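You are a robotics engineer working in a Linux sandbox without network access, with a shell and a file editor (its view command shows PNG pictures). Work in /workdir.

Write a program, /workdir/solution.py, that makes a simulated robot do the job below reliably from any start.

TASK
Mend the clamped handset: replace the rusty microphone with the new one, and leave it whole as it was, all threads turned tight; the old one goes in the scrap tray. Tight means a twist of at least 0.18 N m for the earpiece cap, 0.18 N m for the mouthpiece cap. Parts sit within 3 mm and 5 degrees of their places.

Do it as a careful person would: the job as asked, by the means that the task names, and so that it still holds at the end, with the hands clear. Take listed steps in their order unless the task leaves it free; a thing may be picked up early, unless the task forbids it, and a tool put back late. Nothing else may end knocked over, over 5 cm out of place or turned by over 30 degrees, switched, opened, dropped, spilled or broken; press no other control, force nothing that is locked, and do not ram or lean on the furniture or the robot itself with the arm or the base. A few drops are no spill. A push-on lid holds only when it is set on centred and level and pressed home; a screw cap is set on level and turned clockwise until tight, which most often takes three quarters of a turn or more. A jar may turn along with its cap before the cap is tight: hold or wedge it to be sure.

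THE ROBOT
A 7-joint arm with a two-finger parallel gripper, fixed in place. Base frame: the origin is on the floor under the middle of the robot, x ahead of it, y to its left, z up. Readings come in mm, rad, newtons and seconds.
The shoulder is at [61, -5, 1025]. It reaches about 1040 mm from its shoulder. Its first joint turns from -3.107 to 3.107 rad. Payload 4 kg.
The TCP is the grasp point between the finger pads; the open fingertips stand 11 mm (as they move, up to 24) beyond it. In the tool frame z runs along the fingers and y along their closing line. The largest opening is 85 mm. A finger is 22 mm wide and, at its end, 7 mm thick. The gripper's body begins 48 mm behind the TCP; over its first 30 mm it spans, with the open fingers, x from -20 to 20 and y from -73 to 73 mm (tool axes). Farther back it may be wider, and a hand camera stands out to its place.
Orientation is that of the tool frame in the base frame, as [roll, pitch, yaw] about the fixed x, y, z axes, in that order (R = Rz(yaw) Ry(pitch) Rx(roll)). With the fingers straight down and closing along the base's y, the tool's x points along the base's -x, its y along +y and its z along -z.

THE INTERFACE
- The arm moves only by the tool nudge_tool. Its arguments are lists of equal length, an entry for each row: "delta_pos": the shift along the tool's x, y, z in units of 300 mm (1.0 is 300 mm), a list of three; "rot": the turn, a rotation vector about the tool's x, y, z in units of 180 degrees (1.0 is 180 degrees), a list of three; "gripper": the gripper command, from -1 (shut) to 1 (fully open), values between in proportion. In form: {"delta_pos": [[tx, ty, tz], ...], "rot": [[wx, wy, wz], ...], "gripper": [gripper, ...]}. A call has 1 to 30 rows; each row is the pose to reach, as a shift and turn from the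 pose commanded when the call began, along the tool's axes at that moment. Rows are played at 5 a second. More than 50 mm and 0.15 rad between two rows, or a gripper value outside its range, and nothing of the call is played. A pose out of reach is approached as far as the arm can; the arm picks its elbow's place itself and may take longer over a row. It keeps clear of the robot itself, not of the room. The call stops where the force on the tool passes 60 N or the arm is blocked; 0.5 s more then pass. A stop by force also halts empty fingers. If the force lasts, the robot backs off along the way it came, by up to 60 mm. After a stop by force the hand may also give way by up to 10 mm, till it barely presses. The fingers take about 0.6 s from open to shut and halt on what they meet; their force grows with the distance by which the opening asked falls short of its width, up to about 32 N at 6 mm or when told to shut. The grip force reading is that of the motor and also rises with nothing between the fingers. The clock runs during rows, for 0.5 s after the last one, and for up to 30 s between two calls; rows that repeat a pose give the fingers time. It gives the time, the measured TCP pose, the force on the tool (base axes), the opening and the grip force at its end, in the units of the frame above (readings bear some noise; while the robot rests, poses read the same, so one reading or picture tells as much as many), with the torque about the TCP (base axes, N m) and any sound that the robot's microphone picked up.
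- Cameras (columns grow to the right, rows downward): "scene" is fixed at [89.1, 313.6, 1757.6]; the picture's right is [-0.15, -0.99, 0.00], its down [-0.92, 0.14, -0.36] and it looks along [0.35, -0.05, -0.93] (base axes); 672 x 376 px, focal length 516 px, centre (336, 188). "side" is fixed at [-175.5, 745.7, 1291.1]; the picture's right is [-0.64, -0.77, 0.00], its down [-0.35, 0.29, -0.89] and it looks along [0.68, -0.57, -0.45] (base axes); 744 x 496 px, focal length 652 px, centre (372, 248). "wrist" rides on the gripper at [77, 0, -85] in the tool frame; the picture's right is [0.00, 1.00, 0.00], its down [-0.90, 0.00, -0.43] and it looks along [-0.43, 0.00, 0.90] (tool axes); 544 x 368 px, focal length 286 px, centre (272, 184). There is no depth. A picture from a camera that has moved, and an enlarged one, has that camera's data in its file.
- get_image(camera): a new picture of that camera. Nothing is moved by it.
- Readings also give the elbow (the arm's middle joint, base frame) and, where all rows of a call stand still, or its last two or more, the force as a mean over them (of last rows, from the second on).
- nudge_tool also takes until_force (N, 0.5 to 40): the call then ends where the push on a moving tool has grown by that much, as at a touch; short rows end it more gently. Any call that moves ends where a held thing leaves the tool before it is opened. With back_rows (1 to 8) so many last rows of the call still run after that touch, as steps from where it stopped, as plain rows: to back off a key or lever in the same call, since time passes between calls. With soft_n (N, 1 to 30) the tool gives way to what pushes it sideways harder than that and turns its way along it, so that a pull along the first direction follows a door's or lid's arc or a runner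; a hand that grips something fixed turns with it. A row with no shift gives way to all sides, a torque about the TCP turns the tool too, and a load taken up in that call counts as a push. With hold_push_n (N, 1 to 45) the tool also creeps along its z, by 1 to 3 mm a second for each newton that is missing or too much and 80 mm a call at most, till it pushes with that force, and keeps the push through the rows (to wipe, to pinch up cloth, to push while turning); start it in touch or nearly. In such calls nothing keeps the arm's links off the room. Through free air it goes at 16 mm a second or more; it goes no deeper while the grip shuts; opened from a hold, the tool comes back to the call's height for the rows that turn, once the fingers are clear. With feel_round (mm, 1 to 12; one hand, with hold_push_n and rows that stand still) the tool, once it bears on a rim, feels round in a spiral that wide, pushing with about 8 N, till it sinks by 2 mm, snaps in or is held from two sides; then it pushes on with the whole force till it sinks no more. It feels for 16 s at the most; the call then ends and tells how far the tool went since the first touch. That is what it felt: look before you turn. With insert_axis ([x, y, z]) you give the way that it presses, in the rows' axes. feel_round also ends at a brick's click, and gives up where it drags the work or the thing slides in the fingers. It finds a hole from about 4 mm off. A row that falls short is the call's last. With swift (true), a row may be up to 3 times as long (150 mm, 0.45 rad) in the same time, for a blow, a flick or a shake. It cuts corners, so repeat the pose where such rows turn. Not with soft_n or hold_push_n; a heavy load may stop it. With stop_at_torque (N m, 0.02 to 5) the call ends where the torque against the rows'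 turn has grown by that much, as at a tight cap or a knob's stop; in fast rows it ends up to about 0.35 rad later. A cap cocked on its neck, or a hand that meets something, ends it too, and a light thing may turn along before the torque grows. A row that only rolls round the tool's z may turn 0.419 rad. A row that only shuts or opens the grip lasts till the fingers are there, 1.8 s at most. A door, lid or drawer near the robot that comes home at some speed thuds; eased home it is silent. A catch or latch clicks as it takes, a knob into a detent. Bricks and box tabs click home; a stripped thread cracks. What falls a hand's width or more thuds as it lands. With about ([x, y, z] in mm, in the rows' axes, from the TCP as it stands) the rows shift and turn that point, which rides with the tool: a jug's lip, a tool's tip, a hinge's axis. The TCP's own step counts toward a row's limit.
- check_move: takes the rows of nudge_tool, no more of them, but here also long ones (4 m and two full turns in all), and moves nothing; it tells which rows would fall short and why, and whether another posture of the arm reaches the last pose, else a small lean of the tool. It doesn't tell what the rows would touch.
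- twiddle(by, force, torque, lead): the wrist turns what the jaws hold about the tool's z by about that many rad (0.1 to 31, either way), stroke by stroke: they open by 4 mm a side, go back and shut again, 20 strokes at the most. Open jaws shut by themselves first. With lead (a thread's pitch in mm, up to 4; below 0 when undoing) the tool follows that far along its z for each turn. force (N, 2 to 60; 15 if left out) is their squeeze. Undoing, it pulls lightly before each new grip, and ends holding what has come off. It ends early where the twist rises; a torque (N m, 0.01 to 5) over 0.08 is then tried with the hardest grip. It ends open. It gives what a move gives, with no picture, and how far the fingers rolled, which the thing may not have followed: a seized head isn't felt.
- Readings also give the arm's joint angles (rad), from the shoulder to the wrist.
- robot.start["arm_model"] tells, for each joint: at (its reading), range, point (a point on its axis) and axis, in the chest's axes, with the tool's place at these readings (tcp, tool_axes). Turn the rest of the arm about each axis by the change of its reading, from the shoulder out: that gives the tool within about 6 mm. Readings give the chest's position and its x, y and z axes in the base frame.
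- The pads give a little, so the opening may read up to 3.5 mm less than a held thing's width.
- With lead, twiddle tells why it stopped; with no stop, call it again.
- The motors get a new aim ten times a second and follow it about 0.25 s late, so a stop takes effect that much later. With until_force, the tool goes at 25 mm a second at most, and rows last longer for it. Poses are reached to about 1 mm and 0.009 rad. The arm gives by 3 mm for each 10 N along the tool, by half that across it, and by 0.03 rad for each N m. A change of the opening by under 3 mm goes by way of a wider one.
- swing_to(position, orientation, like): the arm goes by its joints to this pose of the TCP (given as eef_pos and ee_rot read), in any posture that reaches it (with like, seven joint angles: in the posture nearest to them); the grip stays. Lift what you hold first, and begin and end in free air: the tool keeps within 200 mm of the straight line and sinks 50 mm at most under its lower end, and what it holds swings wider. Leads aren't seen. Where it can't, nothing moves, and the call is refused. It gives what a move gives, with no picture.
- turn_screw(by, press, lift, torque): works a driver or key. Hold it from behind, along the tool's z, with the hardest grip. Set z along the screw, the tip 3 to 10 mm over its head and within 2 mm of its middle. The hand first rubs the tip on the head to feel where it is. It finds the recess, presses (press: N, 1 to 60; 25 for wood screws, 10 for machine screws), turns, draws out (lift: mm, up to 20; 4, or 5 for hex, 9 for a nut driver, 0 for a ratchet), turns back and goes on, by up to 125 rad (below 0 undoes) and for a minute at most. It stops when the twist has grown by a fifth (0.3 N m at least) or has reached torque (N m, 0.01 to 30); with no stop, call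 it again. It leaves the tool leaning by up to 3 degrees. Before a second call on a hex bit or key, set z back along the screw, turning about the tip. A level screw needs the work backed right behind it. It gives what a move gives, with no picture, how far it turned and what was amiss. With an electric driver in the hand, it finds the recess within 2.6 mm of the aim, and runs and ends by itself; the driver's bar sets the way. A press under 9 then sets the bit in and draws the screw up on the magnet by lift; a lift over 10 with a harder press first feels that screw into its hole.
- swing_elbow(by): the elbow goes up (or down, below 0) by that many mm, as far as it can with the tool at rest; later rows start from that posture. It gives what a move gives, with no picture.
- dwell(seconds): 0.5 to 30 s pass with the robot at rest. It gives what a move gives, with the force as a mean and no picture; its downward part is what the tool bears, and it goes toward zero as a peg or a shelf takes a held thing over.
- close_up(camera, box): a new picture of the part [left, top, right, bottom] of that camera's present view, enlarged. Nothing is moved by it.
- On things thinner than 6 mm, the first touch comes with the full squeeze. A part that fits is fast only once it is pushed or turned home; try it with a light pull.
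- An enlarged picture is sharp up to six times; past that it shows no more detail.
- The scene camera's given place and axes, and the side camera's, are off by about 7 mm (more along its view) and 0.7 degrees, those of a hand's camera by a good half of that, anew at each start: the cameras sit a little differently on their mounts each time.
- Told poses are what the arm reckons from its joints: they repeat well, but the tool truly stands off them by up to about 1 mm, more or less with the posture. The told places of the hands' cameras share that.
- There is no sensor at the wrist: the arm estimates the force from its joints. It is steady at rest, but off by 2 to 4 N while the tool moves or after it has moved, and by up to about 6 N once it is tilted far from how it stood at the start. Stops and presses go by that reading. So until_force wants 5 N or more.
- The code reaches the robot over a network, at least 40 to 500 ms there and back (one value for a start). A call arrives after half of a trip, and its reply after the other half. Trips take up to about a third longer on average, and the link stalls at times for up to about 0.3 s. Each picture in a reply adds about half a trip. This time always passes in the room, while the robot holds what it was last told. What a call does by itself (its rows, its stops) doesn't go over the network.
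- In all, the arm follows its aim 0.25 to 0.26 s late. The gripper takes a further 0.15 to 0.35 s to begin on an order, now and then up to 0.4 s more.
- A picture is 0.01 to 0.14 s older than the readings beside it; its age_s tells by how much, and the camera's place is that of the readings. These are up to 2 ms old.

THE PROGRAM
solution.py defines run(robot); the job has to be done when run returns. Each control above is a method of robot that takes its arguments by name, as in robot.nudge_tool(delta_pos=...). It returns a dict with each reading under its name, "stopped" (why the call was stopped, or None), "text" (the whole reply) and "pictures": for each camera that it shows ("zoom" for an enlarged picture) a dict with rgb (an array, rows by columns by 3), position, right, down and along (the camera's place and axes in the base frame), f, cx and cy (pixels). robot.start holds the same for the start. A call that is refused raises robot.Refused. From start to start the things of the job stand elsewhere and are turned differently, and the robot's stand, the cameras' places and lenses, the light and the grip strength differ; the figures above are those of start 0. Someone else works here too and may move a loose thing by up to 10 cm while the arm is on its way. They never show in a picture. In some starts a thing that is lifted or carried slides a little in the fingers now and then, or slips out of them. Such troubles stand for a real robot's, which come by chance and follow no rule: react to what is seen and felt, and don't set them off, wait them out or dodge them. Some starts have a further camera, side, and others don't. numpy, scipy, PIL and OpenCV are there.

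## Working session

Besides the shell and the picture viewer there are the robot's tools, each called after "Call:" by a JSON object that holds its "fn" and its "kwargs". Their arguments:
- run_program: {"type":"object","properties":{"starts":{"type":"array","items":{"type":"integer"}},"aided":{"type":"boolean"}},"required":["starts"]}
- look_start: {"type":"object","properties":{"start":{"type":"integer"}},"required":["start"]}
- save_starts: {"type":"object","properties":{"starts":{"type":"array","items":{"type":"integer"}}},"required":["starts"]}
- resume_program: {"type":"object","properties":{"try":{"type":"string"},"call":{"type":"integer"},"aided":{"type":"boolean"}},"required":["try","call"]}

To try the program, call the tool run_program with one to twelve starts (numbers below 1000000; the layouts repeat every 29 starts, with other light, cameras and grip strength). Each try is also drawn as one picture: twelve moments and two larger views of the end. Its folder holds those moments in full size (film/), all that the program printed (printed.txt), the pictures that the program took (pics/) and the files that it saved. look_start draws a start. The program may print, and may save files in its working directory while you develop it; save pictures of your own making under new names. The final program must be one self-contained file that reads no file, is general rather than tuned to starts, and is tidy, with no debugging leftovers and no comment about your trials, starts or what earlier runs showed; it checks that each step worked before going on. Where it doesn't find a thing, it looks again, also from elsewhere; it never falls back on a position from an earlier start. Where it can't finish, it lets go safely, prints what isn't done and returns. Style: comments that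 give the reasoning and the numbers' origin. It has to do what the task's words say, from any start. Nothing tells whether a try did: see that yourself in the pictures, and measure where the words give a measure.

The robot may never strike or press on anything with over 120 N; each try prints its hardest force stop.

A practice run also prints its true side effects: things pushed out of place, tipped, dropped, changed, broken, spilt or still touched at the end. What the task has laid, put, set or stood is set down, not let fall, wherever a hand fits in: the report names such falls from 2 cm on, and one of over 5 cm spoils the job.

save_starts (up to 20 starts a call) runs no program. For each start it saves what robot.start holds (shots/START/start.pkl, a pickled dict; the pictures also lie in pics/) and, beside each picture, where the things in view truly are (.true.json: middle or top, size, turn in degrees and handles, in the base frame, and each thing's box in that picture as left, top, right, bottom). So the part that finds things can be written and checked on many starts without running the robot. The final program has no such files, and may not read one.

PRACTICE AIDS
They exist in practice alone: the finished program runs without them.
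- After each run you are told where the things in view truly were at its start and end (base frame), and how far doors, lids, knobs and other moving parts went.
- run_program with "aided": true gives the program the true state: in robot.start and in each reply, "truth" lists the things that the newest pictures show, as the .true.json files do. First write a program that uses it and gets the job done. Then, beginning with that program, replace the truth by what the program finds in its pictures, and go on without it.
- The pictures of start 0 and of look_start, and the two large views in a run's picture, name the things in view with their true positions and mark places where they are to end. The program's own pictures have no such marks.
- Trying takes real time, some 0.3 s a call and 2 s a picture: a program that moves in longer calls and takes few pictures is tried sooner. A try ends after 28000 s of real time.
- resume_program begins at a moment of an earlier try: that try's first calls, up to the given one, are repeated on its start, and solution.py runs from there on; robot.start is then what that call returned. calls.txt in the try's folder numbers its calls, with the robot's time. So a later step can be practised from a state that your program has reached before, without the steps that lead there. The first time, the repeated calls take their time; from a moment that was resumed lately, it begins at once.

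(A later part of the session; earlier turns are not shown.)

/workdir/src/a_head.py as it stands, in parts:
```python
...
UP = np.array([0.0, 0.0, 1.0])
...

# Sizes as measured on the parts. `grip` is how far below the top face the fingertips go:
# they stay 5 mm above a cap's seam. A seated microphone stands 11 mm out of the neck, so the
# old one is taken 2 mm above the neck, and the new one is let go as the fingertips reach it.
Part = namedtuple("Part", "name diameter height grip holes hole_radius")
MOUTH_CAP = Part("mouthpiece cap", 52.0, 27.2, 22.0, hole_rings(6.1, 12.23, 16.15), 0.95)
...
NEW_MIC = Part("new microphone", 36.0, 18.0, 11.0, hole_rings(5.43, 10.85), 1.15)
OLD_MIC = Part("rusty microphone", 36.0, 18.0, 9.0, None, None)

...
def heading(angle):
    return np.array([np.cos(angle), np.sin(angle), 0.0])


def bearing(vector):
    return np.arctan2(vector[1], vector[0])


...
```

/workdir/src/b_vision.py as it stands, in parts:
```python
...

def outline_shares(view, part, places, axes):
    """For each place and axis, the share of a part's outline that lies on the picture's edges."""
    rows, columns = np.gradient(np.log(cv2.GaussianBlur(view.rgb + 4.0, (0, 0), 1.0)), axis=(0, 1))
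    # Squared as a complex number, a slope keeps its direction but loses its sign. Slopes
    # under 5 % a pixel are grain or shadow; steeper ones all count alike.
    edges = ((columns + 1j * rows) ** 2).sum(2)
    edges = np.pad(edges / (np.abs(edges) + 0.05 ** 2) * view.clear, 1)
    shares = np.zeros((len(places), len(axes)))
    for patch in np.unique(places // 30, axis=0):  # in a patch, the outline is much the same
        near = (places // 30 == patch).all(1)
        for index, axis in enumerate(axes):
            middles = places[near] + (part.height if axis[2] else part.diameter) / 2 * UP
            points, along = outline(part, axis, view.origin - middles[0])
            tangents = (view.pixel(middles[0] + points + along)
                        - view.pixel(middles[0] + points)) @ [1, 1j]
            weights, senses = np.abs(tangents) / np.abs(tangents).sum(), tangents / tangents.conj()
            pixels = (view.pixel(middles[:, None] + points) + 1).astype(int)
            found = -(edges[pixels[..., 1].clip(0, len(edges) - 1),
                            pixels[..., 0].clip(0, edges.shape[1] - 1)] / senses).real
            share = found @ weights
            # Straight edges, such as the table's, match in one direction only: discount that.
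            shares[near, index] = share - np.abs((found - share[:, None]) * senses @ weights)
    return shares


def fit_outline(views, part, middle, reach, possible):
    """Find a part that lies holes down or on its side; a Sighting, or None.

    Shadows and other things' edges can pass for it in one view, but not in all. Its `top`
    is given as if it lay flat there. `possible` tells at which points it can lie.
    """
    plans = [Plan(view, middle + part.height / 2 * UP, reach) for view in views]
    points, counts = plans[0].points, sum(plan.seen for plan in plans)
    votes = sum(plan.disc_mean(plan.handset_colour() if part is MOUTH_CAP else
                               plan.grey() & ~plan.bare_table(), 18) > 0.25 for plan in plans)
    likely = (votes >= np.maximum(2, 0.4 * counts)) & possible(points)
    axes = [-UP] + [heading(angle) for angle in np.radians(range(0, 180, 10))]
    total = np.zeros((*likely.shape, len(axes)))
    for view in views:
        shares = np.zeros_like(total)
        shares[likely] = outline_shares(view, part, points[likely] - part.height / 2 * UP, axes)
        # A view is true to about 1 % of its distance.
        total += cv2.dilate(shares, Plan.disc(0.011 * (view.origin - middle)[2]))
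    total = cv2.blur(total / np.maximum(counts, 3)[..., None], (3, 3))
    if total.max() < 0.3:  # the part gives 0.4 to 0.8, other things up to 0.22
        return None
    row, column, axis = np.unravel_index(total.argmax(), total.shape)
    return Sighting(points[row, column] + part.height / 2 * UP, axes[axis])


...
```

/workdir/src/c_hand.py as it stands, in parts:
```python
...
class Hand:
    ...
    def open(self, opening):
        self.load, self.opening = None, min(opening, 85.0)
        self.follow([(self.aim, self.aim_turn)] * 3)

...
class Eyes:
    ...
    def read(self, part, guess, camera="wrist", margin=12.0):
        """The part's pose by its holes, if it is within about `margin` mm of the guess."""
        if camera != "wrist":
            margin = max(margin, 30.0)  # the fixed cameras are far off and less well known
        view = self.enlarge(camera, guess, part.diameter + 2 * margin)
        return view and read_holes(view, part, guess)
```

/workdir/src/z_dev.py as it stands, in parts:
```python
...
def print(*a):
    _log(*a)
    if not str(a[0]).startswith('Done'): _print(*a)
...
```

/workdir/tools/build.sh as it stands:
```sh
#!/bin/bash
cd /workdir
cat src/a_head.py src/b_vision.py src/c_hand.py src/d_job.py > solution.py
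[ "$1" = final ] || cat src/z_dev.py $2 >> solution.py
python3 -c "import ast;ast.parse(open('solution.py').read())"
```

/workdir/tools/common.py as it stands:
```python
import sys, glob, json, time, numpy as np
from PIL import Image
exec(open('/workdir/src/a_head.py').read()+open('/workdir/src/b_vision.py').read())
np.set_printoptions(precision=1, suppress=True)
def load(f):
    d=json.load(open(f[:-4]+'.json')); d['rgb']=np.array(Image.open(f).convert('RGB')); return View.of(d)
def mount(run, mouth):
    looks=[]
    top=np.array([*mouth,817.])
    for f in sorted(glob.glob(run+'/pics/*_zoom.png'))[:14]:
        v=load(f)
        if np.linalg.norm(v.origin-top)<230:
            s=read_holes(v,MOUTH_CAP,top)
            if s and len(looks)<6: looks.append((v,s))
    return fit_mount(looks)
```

```bash
cd /workdir && sed -n 330,620p src/d_job.py; cat src/z_dev.py src/z_fall.py src/z_drop.py; cat tools/outl3.py
```

```text
                      seen.top[2] + seen.on_side * (part.diameter - part.height) + reach + 10)
        if len(seen.holes):
            again = self.bench.measure(part, seen.top)
            if not again or np.linalg.norm(again.top - seen.top) > 6:
                return False
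            seen = again
        point = seen.top - part.grip * UP - hand.aim_turn.apply([0.0, 0.0, reach])
        if not hand.guarded(point + 2 * UP, step=4.0):
            hand.settle(point)
        elif hand.tcp[2] - fingertip_reach(hand.width) < seen.top[2] - 4:
            hand.move(hand.aim + 2 * UP)  # a finger is on something, but deep enough to hold
        else:
            return False
        back = hand.turn.inv()
        self.hold = (back.apply(seen.top - hand.tcp) * (1, 0, 1),
                     back.apply(UP if seen.fallen else seen.normal))
        # Off the neck, the rusty microphone may be on its side unnoticed.
        return hand.grasp(part, seen.fallen or (part is OLD_MIC and not self.over_neck(seen.top)))

    def pick_up(self, part, seen, yaw):
        """Grip a part and lift it, unscrewing it if it is the cap on its neck; True if held."""
        hand = self.hand
        if not self.grip(part, seen, yaw):
            return False
        if self.over_neck(seen.top):
            if part is MOUTH_CAP:
                # Two turns and some to spare; it ends by itself once the cap is off.
                hand.twiddle(by=-20.0, lead=-THREAD_PITCH, force=20.0)
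                if not hand.grasp(part):
                    return False
            if hand.guarded(hand.aim + 16 * UP, step=4.0):  # it is still caught
                self.let_go()
                return False
        return True

    def held_top(self):
        """Look where the held part is, as it may have slid; its top in the base frame."""
        hand = self.hand
        top = hand.tcp + hand.turn.apply(self.hold[0])
        seen = hand.load is not OLD_MIC and self.eyes.read(hand.load, top)
        if not seen:
            return top
        self.hold = hand.turn.inv().apply(seen.top - hand.tcp), hand.turn.inv().apply(seen.normal)
        return seen.top

    def lower(self, top, start):
        """Level the held part `start` mm above the place for its top, then lower it to a touch.

        Returns how much higher than that place it has stopped.
        """
        hand, miss = self.hand, np.zeros(3)
        self.held_top()
        for _ in range(4):
            levelling = Rotation.align_vectors([UP], [hand.aim_turn.apply(self.hold[1])])[0]
            turn = levelling * hand.aim_turn
            goal = top + start * UP - turn.apply(self.hold[0])
            hand.move(goal + miss, turn, step=25.0)
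            error = top + start * UP - self.held_top()
            miss += 0.7 * (goal - hand.tcp)
            # The seat leaves 1.5 mm of play; elsewhere a few millimetres do not matter.
            if (np.linalg.norm(error[:2]) < (0.6 if self.over_neck(top) else 3.0)
                    and lean(hand.turn.apply(self.hold[1])) < 0.02):
                break
        hand.guarded(hand.aim - (start + 7) * UP)
        return (self.held_top() - top)[2]

    def let_go(self):
        """Open a little, so as to sweep nothing aside, and rise clear."""
        hand, part = self.hand, self.hand.load
        self.bench.places[part.name] = hand.tcp + hand.turn.apply(self.hold[0])
        hand.open(part.diameter + 14)
        hand.move(hand.aim + (part.grip + 12) * UP, step=15.0)

    def quarter_turn(self, part, spot, height, yaw):
        """Turn a part's top away from the camera: take it leaning one way, put it down leaning
        the other. It is on its side or flat by turns; False if the fingers did not get it.
        """
        hand = self.hand
        taking, putting = (tilted(yaw, tilt) for tilt in TURNING_TILTS)
        # The fingertips go as far past its middle as lets their corners clear the table.
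        ahead = [0.0, 0.0, fingertip_reach(part.diameter) - (part.height / 2 - 6)]
        aloft = spot + (part.diameter + 20) * UP
        hand.opening = part.diameter + 22
        self.bench.go(spot, yaw)
        hand.move(aloft - taking.apply(ahead), taking)
        hand.guarded(spot + height * UP - taking.apply(ahead), step=4.0)
        if not hand.grasp(part):
            return False
        hand.move(aloft - taking.apply(ahead), step=20.0)
        hand.move(aloft - putting.apply(ahead), putting)
        hand.guarded(spot - putting.apply(ahead))
        hand.open(part.diameter + 14)
        hand.move(aloft - putting.apply(ahead), step=15.0)
        return True

    def turn_upright(self, on_side):
        """Put the held, fallen part down where there is room, and turn it till its holes are up."""
        hand, bench, part = self.hand, self.bench, self.hand.load
        spot, yaw = bench.turning_spot(part)
        top = spot + part.height * UP
        by_faces = hand.spans(part.height)
        on_side = on_side or by_faces
        # Its axis must come to lie along the lane.
        bench.go(spot, hand.nearer_yaw(spot, yaw + by_faces * np.pi / 2))
        self.lower(top, TRAY_RIM + 3)
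        self.let_go()
        for _ in range(3):
            height = (part.diameter if on_side else part.height) / 2
            if not self.quarter_turn(part, spot, height, yaw):
                return
            on_side = not on_side
            bench.go(spot, yaw)
            if bench.measure(part, top):
                return

    def bring(self, part, is_there, put_there, yaw_on_neck=None):
        """Look at a part, carry it to its place and look again, until it is seen to be there."""
        hand, bench, failed = self.hand, self.bench, []
        for _ in range(3 * TRIES):
            try:
                if hand.load:
                    put_there()
                    continue
                seen = bench.locate(part)
                if not seen.fallen and is_there(seen):
                    return
                if self.over_neck(seen.top):
                    yaw = bench.side_yaw(seen.top) if yaw_on_neck is None else yaw_on_neck
                else:
                    bench.survey()
                    yaw = bench.roomy_yaw(part, seen, failed)
                if not self.pick_up(part, seen, yaw):
                    failed.append(yaw)
                elif seen.fallen:
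                    self.turn_upright(seen.on_side)
            except Slipped as slip:
                print(f"{slip}; looking for it")
                bench.places[part.name] = bench.on_table(hand.tcp, part.height)
                bench.go(hand.tcp)
                hand.open(85.0)
        raise Trouble(f"the {part.name} could not be brought to its place")

    def put_on_table(self):
        """Set the held part down on a bare spot, if that is still bare on arrival."""
        bench, part = self.bench, self.hand.load
        spot = bench.parking_spot()
        bench.go(spot, bench.roomy_yaw(part, Sighting(spot)))
        bench.survey()
        if bench.plan.at(bench.plan.room(bench.free), spot) > part.diameter / 2 + 10:
            if self.lower(spot + part.height * UP, TRAY_RIM + 3) < 6:
                self.let_go()
            else:  # it has met something that the map does not show
                bench.free &= bench.plan.distance_to(spot) > part.diameter / 2

    def put_in_tray(self):
        """Set the held part down in the tray, once that is seen where it was expected."""
        hand, bench = self.hand, self.bench
        expected = bench.tray
        # The camera, not the hand, goes over the tray; the fingers open along its long side.
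        yaw = hand.nearer_yaw(expected, bench.tray_yaw + np.pi / 2)
        bench.go(expected - 40 * heading(yaw), yaw)
        share = bench.see_tray(self.eyes.look("wrist"), expected, 220)
        if share < 0.2:
            bench.find_tray()
        elif share > 0.5 and np.linalg.norm(bench.tray - expected) < 20:
            bench.go(bench.tray, yaw)
            # The rim is 26 mm over the floor; a slide in the fingers explains up to 10 mm.
            if self.lower(bench.tray + OLD_MIC.height * UP, TRAY_RIM) < 15:
                self.let_go()

    def put_on_neck(self, top, start):
        """Lower the held part onto the handset; let go if it comes within 3 mm of its height."""
        self.bench.go(top)
        if self.lower(top, start) < 3:
            self.let_go()

    def tighten(self, cap):
        """Turn a cap until a fresh grip meets the full twist at once; its pose afterwards."""
        hand, bench = self.hand, self.bench
        for _ in range(TRIES):
            seen = bench.locate(cap)
            if not self.grip(cap, seen, bench.side_yaw(seen.top)):
                continue
            # A little over the thread's two turns; a cap that is tight gives by under 0.3 rad.
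            why = hand.twiddle(by=16.0, lead=THREAD_PITCH, force=15.0, torque=self.TIGHT)
            firm = "torque asked for" in why and hand.reply["fingers rolled"] < 0.5
            hand.open(cap.diameter + 14)
            if firm:
                return bench.locate(cap)
        raise Trouble(f"the {cap.name} does not get tight")

    # ---- the steps

    def look_round(self):
        hand, bench = self.hand, self.bench
        hand.opening = 85.0
        bench.measure_mouthpiece(bench.find_mouthpiece())
        bench.overlook(bench.mouth)
        bench.survey()
        bench.find_earpiece()
        # Nearer to the robot, to see the table's front as well.
        bench.overlook((bench.mouth + bench.ear) / 2 - 90 * heading(bearing(bench.mouth)))
        bench.survey()
        bench.find_tray()
        bench.places[NEW_MIC.name] = bench.search(NEW_MIC).top

    def remove_cap(self):
        bench = self.bench

        def parked(seen):
            """Flat on the table, and not so near the new microphone as to hinder the fingers."""
            return (abs(seen.top[2] - bench.table - MOUTH_CAP.height) < 2.5
                    and np.linalg.norm(seen.top - bench.places[NEW_MIC.name]) > 65)

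        bench.parking_spot()  # there must be room before the cap comes off
        self.bring(MOUTH_CAP, parked, self.put_on_table)

    def scrap_old_mic(self):
        bench = self.bench

        def in_tray(seen):
            bench.see_tray(self.eyes.look("wrist"), bench.tray, 220)
            return bench.beyond_tray(seen.top) < -OLD_MIC.diameter / 4

        # Take it at the yaw that suits the tray, which spares a turn with it in the fingers.
        outward = bearing(bench.tray)
        yaw = outward + wrap(bench.tray_yaw + np.pi / 2 - outward, np.pi)
        self.bring(OLD_MIC, in_tray, self.put_in_tray, yaw)

    def seat_new_mic(self):
        seat = self.bench.seat
        # It goes 7 mm deep into the neck, so 11 mm up it is still 4 mm clear.
        self.bring(NEW_MIC, lambda seen: sits_at(seen, seat, 2.2, 1.5),
                   lambda: self.put_on_neck(seat, 11.0))

    def replace_cap(self):
        bench = self.bench
        rest = bench.mouth + THREAD_LENGTH * UP
        for _ in range(3):
            # Its rim must pass the microphone's top, 15 mm above where the rim comes to rest.
            self.bring(MOUTH_CAP, lambda seen: sits_at(seen, rest, 2.2, 1.2),
                       lambda: self.put_on_neck(rest, 20.0))
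            if sits_at(self.tighten(MOUTH_CAP), bench.mouth, 2.0, 1.0):
                return
            self.remove_cap()  # tight but not down: it has caught askew, and is set on afresh
        raise Trouble("the mouthpiece cap does not go down on its thread")

    def check_earpiece(self):
        self.tighten(EAR_CAP)

    def withdraw(self):
        """Set whatever is still held back down where it was taken, and take the hand clear."""
        hand, bench = self.hand, self.bench
        if hand.load:
            place = bench.places[hand.load.name]
            bench.go(place)
            self.lower(place, 25.0)
            self.let_go()
        bench.go(hand.tcp, height=bench.table + 230.0)


def sits_at(seen, top, sideways, upward):
    """Whether a part is level (to 2 degrees) with its top within these distances of a place."""
    error = seen.top - top
    return (np.linalg.norm(error[:2]) < sideways and abs(error[2]) < upward
            and lean(seen.normal) < 0.035)


def run(robot):
    job = Job(robot)
    steps = [("find the parts", job.look_round),
             ("take off the mouthpiece cap", job.remove_cap),
             ("put the rusty microphone in the scrap tray", job.scrap_old_mic),
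             ("seat the new microphone", job.seat_new_mic),
             ("screw the mouthpiece cap on tight", job.replace_cap),
             ("make sure that the earpiece cap is tight", job.check_earpiece)]
    try:
        while steps:
            steps[0][1]()
            print("Done:", steps.pop(0)[0])
    except (Trouble, robot.Refused) as trouble:
        print(f"Stopped: {trouble}. Not done:", "; ".join(name for name, _ in steps))
    try:
        job.withdraw()
    except (Trouble, robot.Refused) as trouble:
        print(f"The hand could not withdraw: {trouble}")


# ---- development logging only
np.set_printoptions(precision=2, suppress=True, linewidth=200)
_run = run
_print = print
_file = open('log.txt', 'w')
def _log(*a):
    _print(*a, file=_file); _file.flush()
def print(*a):
    _log(*a)
    if not str(a[0]).startswith('Done'): _print(*a)
class _Log:
    def __init__(s, robot):
        s.r = robot; s.start = robot.start; s.Refused = robot.Refused; s.n = 0; s.last = {}; s.t = 0; s.w = 85
    def __getattr__(s, name):
        def call(**kw):
            r = getattr(s.r, name)(**kw); s.n += 1
            if 'eef_pos' in r:
                s.t = r['time']
                extra = {k: v for k, v in r.items() if k in ('fingers rolled', 'strokes') or 'sound' in k or 'reach' in k or 'heard' in k}
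                opt = {k: v for k, v in kw.items() if k not in ('delta_pos', 'rot', 'gripper')}
                _log(f"   #{s.n} {name[:5]} t{r['time']} p{r['eef_pos']} y{r['ee_rot'][2]} w{r['gripper_width']} g{r['grasp_force']} Fz{r['force'][2]} Tz{r['torque'][2]} j7 {r['joint angles'][6]}", opt or '', (r['stopped'] or '')[:90], extra or '')
                known = ('time','eef_pos','ee_rot','force','mean force','torque','gripper_width','grasp_force','joint','elbow','chest','stopped','fingers','strokes')
                for l in r['text'].splitlines():
                    if not l.startswith(known): _log('      TEXT', l[:200])
            else:
                _log(f"   #{s.n} {name} {kw}")
            for t in r.get('truth') or []:
                if 'centre' in t and ('micro' in t['name'] or 'piece' in t['name'] or 'tray' in t['name']):
                    v = (t['centre'], t.get('yaw'), t.get('tilt'))
                    if s.last.get(t['name']) != v:
                        s.last[t['name']] = v; _log('      TRUE', t['name'], *v)
            return r
        return call
_read = Eyes.read
def _logged_read(self, part, guess, *a, **k):
    s = _read(self, part, guess, *a, **k)
    _log('      read', part.name, guess, '->', s and (s.top, np.degrees(s.normal[:2]), round(float(np.degrees(wrap(s.spin, np.pi/3))), 1), len(s.holes)))
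    return s
Eyes.read = _logged_read
_count = {}
_unravel = cv2.blur
def _blur(a, k):
    r = _unravel(a, k); _log('      outline flat %.2f side %.2f' % (r[..., 0].max(), r[..., 1:].max())); return r
cv2.blur = _blur
def _trace(cls, name):
    f = getattr(cls, name)
    def g(self, *a, **k):
        key = name + ''.join(':' + x.name.split()[0] for x in a if isinstance(x, Part))
        _count[key] = _count.get(key, 0) + 1
        _log('  >', key)
        r = f(self, *a, **k)
        _log('  <', key, (r.top, r.normal) if isinstance(r, Sighting) else r)
        return r
    setattr(cls, name, g)
for _n in ('search', 'locate', 'find_rust', 'find_tray', 'parking_spot', 'overlook', 'turning_spot', 'examine'): _trace(Bench, _n)
for _n in ('pick_up', 'lower', 'tighten', 'quarter_turn'): _trace(Job, _n)
def run(robot):
    import traceback
    log = _Log(robot)
    try:
        _run(log)
    except Exception:
        print('CRASH', traceback.format_exc()[-900:])
        log.dwell(seconds=2); log.get_image(camera='wrist'); log.get_image(camera='scene')
    print(f't={log.t} calls={log.n}', ' '.join(f'{k}={v}' for k, v in _count.items()))

# ---- development: lay the cap and the new microphone down fallen, to exercise the recovery
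_todo = {MOUTH_CAP.name, NEW_MIC.name}
def _lay(job):
    hand, bench, part = job.hand, job.bench, job.hand.load
    rng = np.random.default_rng(int(abs(hand.robot.start['eef_pos'][1]) * 10) + SEED + int(part.height))
    _todo.discard(part.name)
    spot, yaw = bench.turning_spot(part)
    top = spot + part.height * UP
    bench.go(spot, hand.nearer_yaw(spot, yaw)); job.lower(top, 33); job.let_go()
    n = int(rng.integers(1, 3))
    for k in range(n):
        job.quarter_turn(part, spot, (part.diameter if k else part.height) / 2, yaw)
    job.grip(part, Sighting(top, heading(yaw) if n == 1 else -UP), yaw)
    room = bench.bare_room()
    ok = (room > part.diameter / 2 + 3) & (bench.plan.distance_to(bench.mouth) < 200) & (bench.room_by_layout(bench.plan.points, part) > part.diameter / 2 + 4)
    place = rng.choice(bench.plan.points[ok])
    bench.go(place, bench.roomy_yaw(part, Sighting(place)))
    job.lower(place + part.height * UP, 33); job.let_go()
    bench.go(place + [*rng.uniform(-40, 40, 2), 0])
    print('LAID', part.name, ['', 'side', 'upside down'][n], place)
    raise Slipped('test')
def _wrap(name):
    f = getattr(Job, name)
    def g(self, *a):
        if self.hand.load.name in _todo: _lay(self)
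        return f(self, *a)
    setattr(Job, name, g)
_wrap('put_on_neck')
SEED = 0

# ---- development: let go of each part once in mid-carry, to exercise the recovery
_travel = Hand.travel
_drops = {MOUTH_CAP.name: [1, 0, 1], OLD_MIC.name: [1], NEW_MIC.name: [1]}
_rng = None
def _dropping_travel(self, position, yaw, clear):
    global _rng
    _rng = _rng or np.random.default_rng(int(abs(self.robot.start['eef_pos'][1]) * 10) + SEED)
    part = self.load
    if part and np.linalg.norm((position - self.aim)[:2]) > 50 and _drops[part.name] and _drops[part.name].pop(0):
        share = _rng.uniform(0.0, 1.0)
        self.move(flat(self.aim) + clear * UP)
        rows = self.line(self.aim + flat(position - self.aim) * share)
        back = self.aim_turn.inv()
        n = len(rows)
        rows += rows[-1:] * 3
        grips = [-1.0] * max(0, n - 2) + [(part.diameter + 12) / 42.5 - 1] * (len(rows) - max(0, n - 2))
        self.reply = self.robot.nudge_tool(delta_pos=[(back.apply(p - self.aim) / 300.0).tolist() for p, _ in rows], rot=[[0, 0, 0]] * len(rows), gripper=grips)
        self.aim = rows[-1][0]
        print('DROP', part.name, round(share, 2), self.tcp)
        self.follow([(self.aim, self.aim_turn)] * 3)
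    return _travel(self, position, yaw, clear)
Hand.travel = _dropping_travel
SEED = 0
exec(open('/workdir/tools/common.py').read())
import re
base=open('/workdir/src/b_vision.py').read()
base=base.replace("    if total.max() < 0.3:","    print(' flat %.2f side %.2f'%(total[...,0].max(),total[...,1:].max()),end='')\n    if total.max() < -1:")
cases=[('018_start10',NEW_MIC,(358,327),(442,378)),('018_start12',NEW_MIC,(619,129),(548,272)),('018_start5',NEW_MIC,(669,333),(619,414)),('018_start13',NEW_MIC,(527,203),(583,378)),('018_start5',MOUTH_CAP,(443,392),(619,414))]
data=[]
for run,part,xy,mouth in cases:
    err,top,mis=mount('runs/'+run,mouth); z=top[2]-77.2; c=np.array([*xy,z])
    vs=[load(f).remounted(err) for f in sorted(glob.glob('runs/'+run+'/pics/*_wrist.png'))]
    k=[i for i in range(2,len(vs)) if all(abs(np.linalg.norm((v.origin-c)[:2])-77)<25 and v.origin[2]<970 for v in vs[i-2:i+1]) and np.linalg.norm(vs[i].origin-vs[i-1].origin)>40 and np.linalg.norm(vs[i-2].origin-vs[i-1].origin)>40][0]
    far=[v for v in vs[:k] if v.origin[2]>1100][-7:]
    data.append((run,part.name,c,np.array([*mouth,z]),vs[k-2:k+1],far))
for sig,thr in [(None,None),(1.0,0.035),(1.4,0.035),(1.4,0.02),(1.0,0.02),(2.0,0.02)]:
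    src=base
    if sig:
        src=src.replace("    rows, columns = np.gradient(np.log(cv2.GaussianBlur(view.rgb + 4.0, (0, 0), 1.0)), axis=(0, 1))","    mm=(view.origin[2]-740)/view.f\n    rows, columns = np.gradient(np.log(cv2.GaussianBlur(view.rgb + 4.0, (0, 0), %f/mm)), mm, axis=(0, 1))"%sig).replace("0.05 ** 2","%f ** 2"%thr)
    exec(src); print('sigma',sig,thr)
    for run,name,c,m,vs,far in data:
        part=NEW_MIC if 'new' in name else MOUTH_CAP
        ax=heading(3*np.pi/4)
        def poss(P):
            off=(P-m)*(1,1,0); return np.linalg.norm(off-(off@ax).clip(0,150)[...,None]*ax,axis=2)>26
        print('  ',run,name[:3],end='')
        s=fit_outline(vs,part,c,24,poss); print('',(s.top-c)[:2],int(np.degrees(bearing(s.normal))),end=' | other')
        fit_outline(vs,part,c,110,lambda P:poss(P)&(np.linalg.norm((P-c)[...,:2],axis=2)>35)); print(' | far',end='')
        fit_outline(far,part,c,24,poss);print(' | other',end='')
        fit_outline(far,part,c,130,lambda P:poss(P)&(np.linalg.norm((P-c)[...,:2],axis=2)>35)); print()
```

```bash
cd /workdir && python3 - <<'E'
p='src/b_vision.py'
s=open(p).read()
old=s[s.index("def outline_shares"):s.index("    shares = np.zeros((len(places), len(axes)))")]
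new='''def edge_image(view, table):
    """The picture's edges as complex numbers: squared, a slope keeps its direction but not its
    sign. Slopes under 3.5 % a mm are grain or shadow; steeper ones all count alike.
    """
    mm_per_pixel = (view.origin[2] - table) / view.f
    soft = cv2.GaussianBlur(view.rgb + 4.0, (0, 0), 1.0 / mm_per_pixel)
    rows, columns = np.gradient(np.log(soft), mm_per_pixel, axis=(0, 1))
    edges = ((columns + 1j * rows) ** 2).sum(2)
    return edges / (np.abs(edges) + 0.035 ** 2) * view.clear


def outline_shares(view, part, places, axes, table):
    """For each place and axis, the share of a part's outline that lies on the picture's edges."""
    edges = np.pad(edge_image(view, table), 1)
'''
s=s.replace(old,new)
s=s.replace('''        shares[likely] = outline_shares(view, part, points[likely] - part.height / 2 * UP, axes)
''','''        shares[likely] = outline_shares(view, part, points[likely] - part.height / 2 * UP, axes,
                                        middle[2])
''')
s=s.replace("if total.max() < 0.3:  # the part gives 0.4 to 0.8, other things up to 0.22","if total.max() < 0.3:  # the part gives 0.38 or more; other things, seen from close by, 0.2")
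open(p,'w').write(s)
p='src/a_head.py'
s=open(p).read()
print(s[s.index('# Sizes as'):s.index('Part = named')])
E
cat > tools/outl4.py <<'E'
exec(open('/workdir/tools/outl3.py').read().split("for sig,thr in")[0])
exec(base)
for run,name,c,m,vs,far in data:
    part=NEW_MIC if 'new' in name else MOUTH_CAP
    ax=heading(3*np.pi/4)
    def poss(P):
        off=(P-m)*(1,1,0); return np.linalg.norm(off-(off@ax).clip(0,150)[...,None]*ax,axis=2)>26
    print('  ',run,name[:3],end='')
    s=fit_outline(vs,part,c,24,poss); print('',(s.top-c)[:2],int(np.degrees(bearing(s.normal))),end=' | other')
    fit_outline(vs,part,c,110,lambda P:poss(P)&(np.linalg.norm((P-c)[...,:2],axis=2)>35)); print(' | far',end='')
    fit_outline(far,part,c,24,poss);print(' | other',end='')
    fit_outline(far,part,c,130,lambda P:poss(P)&(np.linalg.norm((P-c)[...,:2],axis=2)>35)); print()
E
cat tools/common.py | head -30; python3 tools/outl4.py
```

```text
# Sizes as measured on the parts. `grip` is how far below the top face the fingertips go:
# they stay 5 mm above a cap's seam. A seated microphone stands 11 mm out of the neck, so the
# old one is taken 2 mm above the neck, and the new one is let go as the fingertips reach it.

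import sys, glob, json, time, numpy as np
from PIL import Image
exec(open('/workdir/src/a_head.py').read()+open('/workdir/src/b_vision.py').read())
np.set_printoptions(precision=1, suppress=True)
def load(f):
    d=json.load(open(f[:-4]+'.json')); d['rgb']=np.array(Image.open(f).convert('RGB')); return View.of(d)
def mount(run, mouth):
    looks=[]
    top=np.array([*mouth,817.])
    for f in sorted(glob.glob(run+'/pics/*_zoom.png'))[:14]:
        v=load(f)
        if np.linalg.norm(v.origin-top)<230:
            s=read_holes(v,MOUTH_CAP,top)
            if s and len(looks)<6: looks.append((v,s))
    return fit_mount(looks)
   018_start10 new flat 0.35 side 0.42 [2. 0.] 20 | other flat 0.07 side 0.16 | far flat 0.35 side 0.45 | other flat 0.13 side 0.22
   018_start12 new flat 0.40 side 0.44 [0. 0.] 119 | other flat 0.18 side 0.20 | far flat 0.32 side 0.39 | other flat 0.13 side 0.26
   018_start5 new flat 0.33 side 0.38 [0. 0.] 119 | other flat 0.10 side 0.19 | far flat 0.38 side 0.52 | other flat 0.23 side 0.24
   018_start13 new flat 0.64 side 0.24 [0. 0.] -180 | other flat 0.19 side 0.18 | far flat 0.76 side 0.25 | other flat 0.16 side 0.30
   018_start5 mou flat 0.80 side 0.30 [0. 0.] -180 | other flat 0.00 side 0.06 | far flat 0.70 side 0.29 | other flat 0.11 side 0.12
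```

```bash
cd /workdir && python3 - <<'E'
p='src/a_head.py'
s=open(p).read()
s=s.replace('OLD_MIC = Part("rusty microphone", 36.0, 18.0, 9.0, None, None)','OLD_MIC = Part("rusty microphone", 36.0, 18.0, 10.0, None, None)')
s=s.replace("old one is taken 2 mm above the neck","old one is taken 1 mm above the neck")
open(p,'w').write(s)
E
tools/build.sh && wc -l solution.py
```

```text
1364 solution.py
```

Call:
{"fn": "run_program", "kwargs": {"starts": [24,26,27,28,30,33,36,38], "aided": true}}

```text
start 24: the program ran to its end; ended at 360 s after 169 calls; force stops 0; side effects: none; picture: runs/019_start24/film.png
truly, at the start (base frame, mm): new microphone middle [627.0, 232.0, 749.0], turned 134.0 degrees; earpiece cap middle [407.0, 414.0, 802.0], turned -45.0 degrees; mouthpiece cap middle [513.0, 308.0, 803.0], turned -45.0 degrees; scrap tray top [326.0, 267.0, 744.0], turned 84.0 degrees; scrap tray middle [326.0, 267.0, 755.0], turned -96.0 degrees; handset leaflet middle [587.0, 527.0, 873.0], turned -38.0 degrees
truly, at the end (base frame, mm): new microphone middle [512.0, 308.0, 802.0], turned 145.0 degrees; earpiece cap middle [407.0, 414.0, 802.0], turned -47.0 degrees; mouthpiece cap middle [513.0, 308.0, 803.0], turned 15.0 degrees; rusty microphone middle [326.0, 268.0, 753.0], turned -47.0 degrees; scrap tray top [326.0, 267.0, 744.0], turned 84.0 degrees; handset leaflet middle [587.0, 527.0, 873.0], turned -38.0 degrees; scrap tray middle [326.0, 267.0, 755.0], turned -96.0 degrees; pocket router middle [272.0, 703.0, 768.0], turned -45.0 degrees; blue plug middle [189.0, 631.0, 744.0], turned -45.0 degrees; television power button middle [654.0, 725.0, 1060.0], slid to -0.0 (shut 0.0, open 2.0); blue lead middle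 [87.0, 568.0, 742.0]; blue plug middle [150.0, 670.0, 744.0], turned -45.0 degrees
truly, parts that move: television power button slides from 0 (shut) to 2 (open) mm: -0 at the start, -0 to -0 on the way, -0 at the end
t=359.8 calls=169 overlook=2 find_tray=1 search:new=1 parking_spot=2 locate:mouthpiece=7 pick_up:mouthpiece=2 lower=4 locate:rusty=2 find_rust=2 pick_up:rusty=1 locate:new=2 pick_up:new=1 tighten:mouthpiece=1 tighten:earpiece=1 locate:earpiece=2

start 26: the program ran to its end; ended at 359 s after 150 calls; force stops 0; side effects: none; picture: runs/019_start26/film.png
truly, at the start (base frame, mm): new microphone middle [612.0, 102.0, 749.0], turned 27.0 degrees; earpiece cap middle [477.0, 343.0, 802.0], turned -45.0 degrees; mouthpiece cap middle [583.0, 237.0, 803.0], turned -45.0 degrees; scrap tray top [414.0, 196.0, 744.0], turned 168.0 degrees; scrap tray middle [414.0, 196.0, 755.0], turned -12.0 degrees
truly, at the end (base frame, mm): new microphone middle [584.0, 236.0, 802.0], turned 40.0 degrees; earpiece cap middle [477.0, 343.0, 802.0], turned -50.0 degrees; mouthpiece cap middle [583.0, 237.0, 803.0], turned -60.0 degrees; rusty microphone middle [416.0, 195.0, 753.0], turned -45.0 degrees; scrap tray top [415.0, 196.0, 744.0], turned 168.0 degrees; scrap tray middle [415.0, 196.0, 755.0], turned -12.0 degrees; handset leaflet middle [733.0, 504.0, 873.0], turned -34.0 degrees; pocket router middle [342.0, 632.0, 768.0], turned -45.0 degrees; blue plug middle [260.0, 560.0, 744.0], turned -45.0 degrees; television power button middle [725.0, 654.0, 1060.0], slid to -0.0 (shut 0.0, open 2.0); blue lead middle [158.0, 497.0, 742.0]; blue plug middle [220.0, 599.0, 744.0], turned -45.0 degrees
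truly, parts that move: television power button slides from 0 (shut) to 2 (open) mm: -0 at the start, -0 to -0 on the way, -0 at the end
t=358.5 calls=150 overlook=2 find_tray=1 search:new=1 parking_spot=2 locate:mouthpiece=7 pick_up:mouthpiece=2 lower=4 locate:rusty=2 find_rust=2 pick_up:rusty=1 locate:new=2 pick_up:new=1 tighten:mouthpiece=1 tighten:earpiece=1 locate:earpiece=2

start 27: the program ran to its end; ended at 385 s after 182 calls; force stops 0; side effects: none; picture: runs/019_start27/film.png
truly, at the start (base frame, mm): new microphone middle [387.0, 280.0, 749.0], turned -78.0 degrees; earpiece cap middle [477.0, 414.0, 802.0], turned -45.0 degrees; mouthpiece cap middle [583.0, 308.0, 803.0], turned -45.0 degrees; scrap tray top [304.0, 410.0, 744.0], turned 129.0 degrees; scrap tray middle [304.0, 410.0, 755.0], turned -51.0 degrees; blue lead middle [158.0, 568.0, 742.0]; blue plug middle [260.0, 631.0, 744.0], turned -45.0 degrees
truly, at the end (base frame, mm): new microphone middle [584.0, 307.0, 802.0], turned -86.0 degrees; earpiece cap middle [477.0, 414.0, 802.0], turned -48.0 degrees; mouthpiece cap middle [583.0, 308.0, 803.0], turned 9.0 degrees; rusty microphone middle [305.0, 409.0, 753.0], turned -42.0 degrees; scrap tray top [304.0, 410.0, 744.0], turned 129.0 degrees; scrap tray middle [304.0, 410.0, 755.0], turned -51.0 degrees; handset leaflet middle [759.0, 579.0, 873.0], turned -42.0 degrees; pocket router middle [342.0, 703.0, 768.0], turned -45.0 degrees; blue plug middle [260.0, 631.0, 744.0], turned -45.0 degrees; television power button middle [725.0, 725.0, 1060.0], slid to -0.0 (shut 0.0, open 2.0); blue lead middle [158.0, 568.0, 742.0]; blue plug middle [220.0, 670.0, 744.0], turned -45.0 degrees
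truly, parts that move: television power button slides from 0 (shut) to 2 (open) mm: -0 at the start, -0 to -0 on the way, -0 at the end
t=385.3 calls=182 overlook=5 find_tray=1 search:new=1 parking_spot=2 locate:mouthpiece=8 pick_up:mouthpiece=3 lower=4 locate:rusty=2 find_rust=2 pick_up:rusty=1 locate:new=2 pick_up:new=1 search:mouthpiece=1 tighten:mouthpiece=1 tighten:earpiece=1 locate:earpiece=2

start 28: the program ran to its end; ended at 341 s after 151 calls; force stops 0; side effects: none; picture: runs/019_start28/film.png
truly, at the start (base frame, mm): new microphone middle [494.0, 249.0, 749.0], turned -35.0 degrees; earpiece cap middle [477.0, 414.0, 802.0], turned -45.0 degrees; mouthpiece cap middle [583.0, 308.0, 803.0], turned -45.0 degrees; scrap tray top [348.0, 466.0, 744.0], turned 166.0 degrees; scrap tray middle [348.0, 466.0, 755.0], turned -14.0 degrees; blue lead middle [158.0, 568.0, 742.0]; blue plug middle [260.0, 631.0, 744.0], turned -45.0 degrees
truly, at the end (base frame, mm): new microphone middle [583.0, 308.0, 802.0], turned -34.0 degrees; earpiece cap middle [477.0, 414.0, 802.0], turned -48.0 degrees; mouthpiece cap middle [583.0, 308.0, 803.0], turned -5.0 degrees; rusty microphone middle [349.0, 467.0, 753.0], turned -45.0 degrees; scrap tray top [348.0, 466.0, 744.0], turned 166.0 degrees; scrap tray middle [348.0, 466.0, 755.0], turned -14.0 degrees; handset leaflet middle [658.0, 563.0, 873.0], turned -49.0 degrees; pocket router middle [342.0, 703.0, 768.0], turned -45.0 degrees; blue plug middle [260.0, 631.0, 744.0], turned -45.0 degrees; television power button middle [725.0, 725.0, 1060.0], slid to -0.0 (shut 0.0, open 2.0); blue lead middle [158.0, 568.0, 742.0]; blue plug middle [220.0, 670.0, 744.0], turned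 -45.0 degrees
truly, parts that move: television power button slides from 0 (shut) to 2 (open) mm: -0 at the start, -0 to -0 on the way, -0 at the end
t=341.4 calls=151 overlook=2 find_tray=1 search:new=1 parking_spot=2 locate:mouthpiece=7 pick_up:mouthpiece=2 lower=4 locate:rusty=2 find_rust=2 pick_up:rusty=1 locate:new=2 pick_up:new=1 tighten:mouthpiece=1 tighten:earpiece=1 locate:earpiece=2

start 30: the program ran to its end; ended at 355 s after 177 calls; force stops 0; side effects: none; picture: runs/019_start30/film.png
truly, at the start (base frame, mm): new microphone middle [325.0, 356.0, 749.0], turned 161.0 degrees; earpiece cap middle [407.0, 484.0, 802.0], turned -45.0 degrees; mouthpiece cap middle [513.0, 378.0, 803.0], turned -45.0 degrees; scrap tray top [231.0, 472.0, 744.0], turned 128.0 degrees; scrap tray middle [231.0, 472.0, 755.0], turned -52.0 degrees; blue lead middle [87.0, 639.0, 742.0]; blue plug middle [189.0, 701.0, 744.0], turned -45.0 degrees
truly, at the end (base frame, mm): new microphone middle [513.0, 378.0, 802.0], turned 151.0 degrees; earpiece cap middle [407.0, 484.0, 802.0], turned -48.0 degrees; mouthpiece cap middle [513.0, 378.0, 803.0], turned 15.0 degrees; rusty microphone middle [230.0, 471.0, 753.0], turned -45.0 degrees; scrap tray top [231.0, 472.0, 744.0], turned 128.0 degrees; scrap tray middle [231.0, 472.0, 755.0], turned -52.0 degrees; handset leaflet middle [677.0, 623.0, 873.0], turned -32.0 degrees; pocket router middle [272.0, 774.0, 768.0], turned -45.0 degrees; blue plug middle [189.0, 701.0, 744.0], turned -45.0 degrees; blue lead middle [87.0, 639.0, 742.0]; blue plug middle [150.0, 741.0, 744.0], turned -45.0 degrees
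t=355.2 calls=177 overlook=5 find_tray=1 search:new=1 parking_spot=2 locate:mouthpiece=8 pick_up:mouthpiece=3 lower=4 locate:rusty=2 find_rust=2 pick_up:rusty=1 locate:new=2 pick_up:new=1 search:mouthpiece=1 tighten:mouthpiece=1 tighten:earpiece=1 locate:earpiece=2

start 33: the program ran to its end; ended at 357 s after 179 calls; force stops 0; side effects: none; picture: runs/019_start33/film.png
truly, at the start (base frame, mm): new microphone middle [515.0, 336.0, 749.0], turned 129.0 degrees; earpiece cap middle [407.0, 343.0, 802.0], turned -45.0 degrees; mouthpiece cap middle [513.0, 237.0, 803.0], turned -45.0 degrees; scrap tray top [281.0, 262.0, 744.0], turned 162.0 degrees; blue lead middle [87.0, 497.0, 742.0]; blue plug middle [189.0, 560.0, 744.0], turned -45.0 degrees; scrap tray middle [281.0, 262.0, 755.0], turned -18.0 degrees; blue plug middle [150.0, 599.0, 744.0], turned -45.0 degrees; pocket router middle [272.0, 632.0, 768.0], turned -45.0 degrees; travel speaker middle [197.0, 699.0, 775.0], turned -45.0 degrees; green plug middle [101.0, 648.0, 744.0], turned -45.0 degrees; green lead middle [-1.0, 586.0, 742.0]; green plug middle [61.0, 688.0, 744.0], turned -45.0 degrees
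truly, at the end (base frame, mm): new microphone middle [513.0, 237.0, 802.0], turned 120.0 degrees; earpiece cap middle [407.0, 343.0, 802.0], turned -50.0 degrees; mouthpiece cap middle [513.0, 237.0, 803.0], turned 10.0 degrees; rusty microphone middle [281.0, 262.0, 753.0], turned -47.0 degrees; scrap tray top [281.0, 262.0, 744.0], turned 162.0 degrees; handset leaflet middle [597.0, 464.0, 873.0], turned -48.0 degrees; scrap tray middle [281.0, 262.0, 755.0], turned -18.0 degrees; pocket router middle [272.0, 632.0, 768.0], turned -45.0 degrees; blue plug middle [189.0, 560.0, 744.0], turned -45.0 degrees; television power button middle [655.0, 654.0, 1060.0], slid to -0.0 (shut 0.0, open 2.0); blue lead middle [87.0, 497.0, 742.0]; blue plug middle [150.0, 599.0, 744.0], turned -45.0 degrees
truly, parts that move: television power button slides from 0 (shut) to 2 (open) mm: -0 at the start, -0 to -0 on the way, -0 at the end
t=357.1 calls=179 overlook=3 find_tray=1 search:new=1 parking_spot=2 locate:mouthpiece=7 pick_up:mouthpiece=2 lower=4 locate:rusty=2 find_rust=2 pick_up:rusty=1 locate:new=2 pick_up:new=1 tighten:mouthpiece=1 tighten:earpiece=1 locate:earpiece=2

start 36: the program ran to its end; ended at 336 s after 145 calls; force stops 0; side effects: none; picture: runs/019_start36/film.png
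truly, at the start (base frame, mm): new microphone middle [435.0, 106.0, 749.0], turned 169.0 degrees; earpiece cap middle [371.0, 449.0, 802.0], turned -45.0 degrees; mouthpiece cap middle [477.0, 343.0, 803.0], turned -45.0 degrees; scrap tray top [287.0, 309.0, 744.0], turned 180.0 degrees
truly, at the end (base frame, mm): new microphone middle [478.0, 343.0, 802.0], turned -168.0 degrees; earpiece cap middle [371.0, 449.0, 802.0], turned -52.0 degrees; mouthpiece cap middle [477.0, 343.0, 803.0], turned 18.0 degrees; rusty microphone middle [287.0, 309.0, 753.0], turned -45.0 degrees; scrap tray top [287.0, 309.0, 744.0], turned 180.0 degrees; handset leaflet middle [507.0, 599.0, 873.0], turned -32.0 degrees; scrap tray middle [287.0, 309.0, 755.0], turned 0.0 degrees; pocket router middle [236.0, 738.0, 768.0], turned -45.0 degrees; blue plug middle [154.0, 666.0, 744.0], turned -45.0 degrees; television power button middle [619.0, 761.0, 1060.0], slid to -0.0 (shut 0.0, open 2.0); blue lead middle [52.0, 603.0, 742.0]; blue plug middle [114.0, 706.0, 744.0], turned -45.0 degrees
truly, parts that move: television power button slides from 0 (shut) to 2 (open) mm: -0 at the start, -0 to -0 on the way, -0 at the end
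t=336.1 calls=145 overlook=2 find_tray=1 search:new=1 parking_spot=2 locate:mouthpiece=7 pick_up:mouthpiece=2 lower=4 locate:rusty=2 find_rust=2 pick_up:rusty=1 locate:new=2 pick_up:new=1 tighten:mouthpiece=1 tighten:earpiece=1 locate:earpiece=2

start 38: the program ran to its end; ended at 337 s after 150 calls; force stops 0; side effects: none; picture: runs/019_start38/film.png
truly, at the start (base frame, mm): new microphone middle [335.0, 156.0, 749.0], turned 22.0 degrees; earpiece cap middle [407.0, 343.0, 802.0], turned -45.0 degrees; mouthpiece cap middle [513.0, 237.0, 803.0], turned -45.0 degrees; scrap tray top [227.0, 334.0, 744.0], turned 131.0 degrees; blue lead middle [87.0, 497.0, 742.0]; scrap tray middle [227.0, 334.0, 755.0], turned -49.0 degrees; blue plug middle [189.0, 560.0, 744.0], turned -45.0 degrees; blue plug middle [150.0, 599.0, 744.0], turned -45.0 degrees; pocket router middle [272.0, 632.0, 768.0], turned -45.0 degrees; green lead middle [-1.0, 586.0, 742.0]; green plug middle [101.0, 648.0, 744.0], turned -45.0 degrees; travel speaker middle [197.0, 699.0, 775.0], turned -45.0 degrees; green plug middle [61.0, 688.0, 744.0], turned -45.0 degrees
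truly, at the end (base frame, mm): new microphone middle [513.0, 237.0, 802.0], turned 22.0 degrees; earpiece cap middle [407.0, 343.0, 802.0], turned -47.0 degrees; mouthpiece cap middle [513.0, 237.0, 803.0], turned 10.0 degrees; rusty microphone middle [227.0, 334.0, 753.0], turned -45.0 degrees; scrap tray top [227.0, 334.0, 744.0], turned 131.0 degrees; handset leaflet middle [603.0, 488.0, 873.0], turned -53.0 degrees; scrap tray middle [227.0, 334.0, 755.0], turned -49.0 degrees; pocket router middle [272.0, 632.0, 768.0], turned -45.0 degrees; blue plug middle [189.0, 560.0, 744.0], turned -45.0 degrees; blue lead middle [87.0, 497.0, 742.0]; blue plug middle [150.0, 599.0, 744.0], turned -45.0 degrees
t=337.3 calls=150 overlook=3 find_tray=1 search:new=1 parking_spot=2 locate:mouthpiece=7 pick_up:mouthpiece=2 lower=4 locate:rusty=2 find_rust=2 pick_up:rusty=1 locate:new=2 pick_up:new=1 tighten:mouthpiece=1 tighten:earpiece=1 locate:earpiece=2
```

```bash
cd /workdir && for s in 27 30; do echo == $s; grep -E "TRUE mouth|^  [<>] (search|pick_up|locate):mouth|Done" runs/019_start$s/log.txt | tail -42 | cut -c1-150 | head -34; done
```

```text
== 27
  > pick_up:mouthpiece
      TRUE mouthpiece cap [584.0, 307.0, 815.0] 53.0 0
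      TRUE mouthpiece cap [584.0, 307.0, 831.0] 53.0 0
  < pick_up:mouthpiece True
      TRUE mouthpiece cap [494.0, 217.0, 853.0] 22.0 0
      TRUE mouthpiece cap [493.0, 217.0, 786.0] 22.0 0
      TRUE mouthpiece cap [493.0, 217.0, 754.0] 22.0 0
      TRUE mouthpiece cap [494.0, 218.0, 754.0] 22.0 0
  > locate:mouthpiece
  < locate:mouthpiece (array([493.03, 216.96, 767.62]), array([0., 0., 1.]))
Done: take off the mouthpiece cap
Done: put the rusty microphone in the scrap tray
Done: seat the new microphone
  > locate:mouthpiece
  < locate:mouthpiece (array([493.26, 216.91, 767.61]), array([-0., -0.,  1.]))
  > pick_up:mouthpiece
      TRUE mouthpiece cap [459.0, 262.0, 754.0] 22.0 0
      TRUE mouthpiece cap [454.0, 268.0, 754.0] 22.0 0
  < pick_up:mouthpiece False
  > locate:mouthpiece
  > search:mouthpiece
  < search:mouthpiece (array([454.56, 260.55, 773.11]), array([0., 0., 1.]))
  < locate:mouthpiece (array([453.37, 267.59, 767.47]), array([ 0., -0.,  1.]))
  > pick_up:mouthpiece
  < pick_up:mouthpiece True
      TRUE mouthpiece cap [583.0, 308.0, 854.0] 19.0 0
      TRUE mouthpiece cap [583.0, 309.0, 829.0] 19.0 0
      TRUE mouthpiece cap [583.0, 308.0, 829.0] 19.0 0
      TRUE mouthpiece cap [584.0, 307.0, 829.0] 19.0 0
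      TRUE mouthpiece cap [583.0, 308.0, 809.0] 20.0 0
  > locate:mouthpiece
  < locate:mouthpiece (array([582.89, 306.91, 823.21]), array([0., 0., 1.]))
  > locate:mouthpiece
  < locate:mouthpiece (array([582.84, 306.93, 823.18]), array([0., 0., 1.]))
== 30
      TRUE mouthpiece cap [512.0, 378.0, 814.0] 55.0 0
      TRUE mouthpiece cap [513.0, 378.0, 831.0] 55.0 0
  < pick_up:mouthpiece True
      TRUE mouthpiece cap [425.0, 285.0, 854.0] 27.0 1
      TRUE mouthpiece cap [425.0, 286.0, 787.0] 27.0 0
      TRUE mouthpiece cap [425.0, 286.0, 754.0] 27.0 0
      TRUE mouthpiece cap [426.0, 286.0, 754.0] 27.0 0
  > locate:mouthpiece
  < locate:mouthpiece (array([425.64, 286.26, 769.6 ]), array([-0., -0.,  1.]))
Done: take off the mouthpiece cap
Done: put the rusty microphone in the scrap tray
Done: seat the new microphone
  > locate:mouthpiece
  < locate:mouthpiece (array([426.07, 286.32, 769.51]), array([ 0., -0.,  1.]))
  > pick_up:mouthpiece
      TRUE mouthpiece cap [350.0, 290.0, 754.0] 31.0 0
      TRUE mouthpiece cap [336.0, 290.0, 754.0] 30.0 0
  < pick_up:mouthpiece False
  > locate:mouthpiece
  > search:mouthpiece
  < search:mouthpiece (array([330.18, 302.  , 777.37]), array([ 0.01, -0.01,  1.  ]))
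  < locate:mouthpiece (array([336.05, 290.26, 769.42]), array([-0., -0.,  1.]))
  > pick_up:mouthpiece
  < pick_up:mouthpiece True
      TRUE mouthpiece cap [513.0, 379.0, 854.0] 26.0 0
      TRUE mouthpiece cap [513.0, 379.0, 855.0] 26.0 0
      TRUE mouthpiece cap [513.0, 379.0, 828.0] 26.0 0
      TRUE mouthpiece cap [513.0, 379.0, 829.0] 26.0 0
      TRUE mouthpiece cap [513.0, 378.0, 830.0] 26.0 0
      TRUE mouthpiece cap [513.0, 378.0, 809.0] 26.0 0
  > locate:mouthpiece
  < locate:mouthpiece (array([513.1 , 378.12, 825.09]), array([ 0., -0.,  1.]))
  > locate:mouthpiece
  < locate:mouthpiece (array([513.03, 378.04, 825.08]), array([ 0., -0.,  1.]))
```

```bash
cd /workdir && sed -i 's/^SEED = .*/SEED = 0/' src/z_fall.py && tools/build.sh dev src/z_fall.py && echo built
```

```text
built
```

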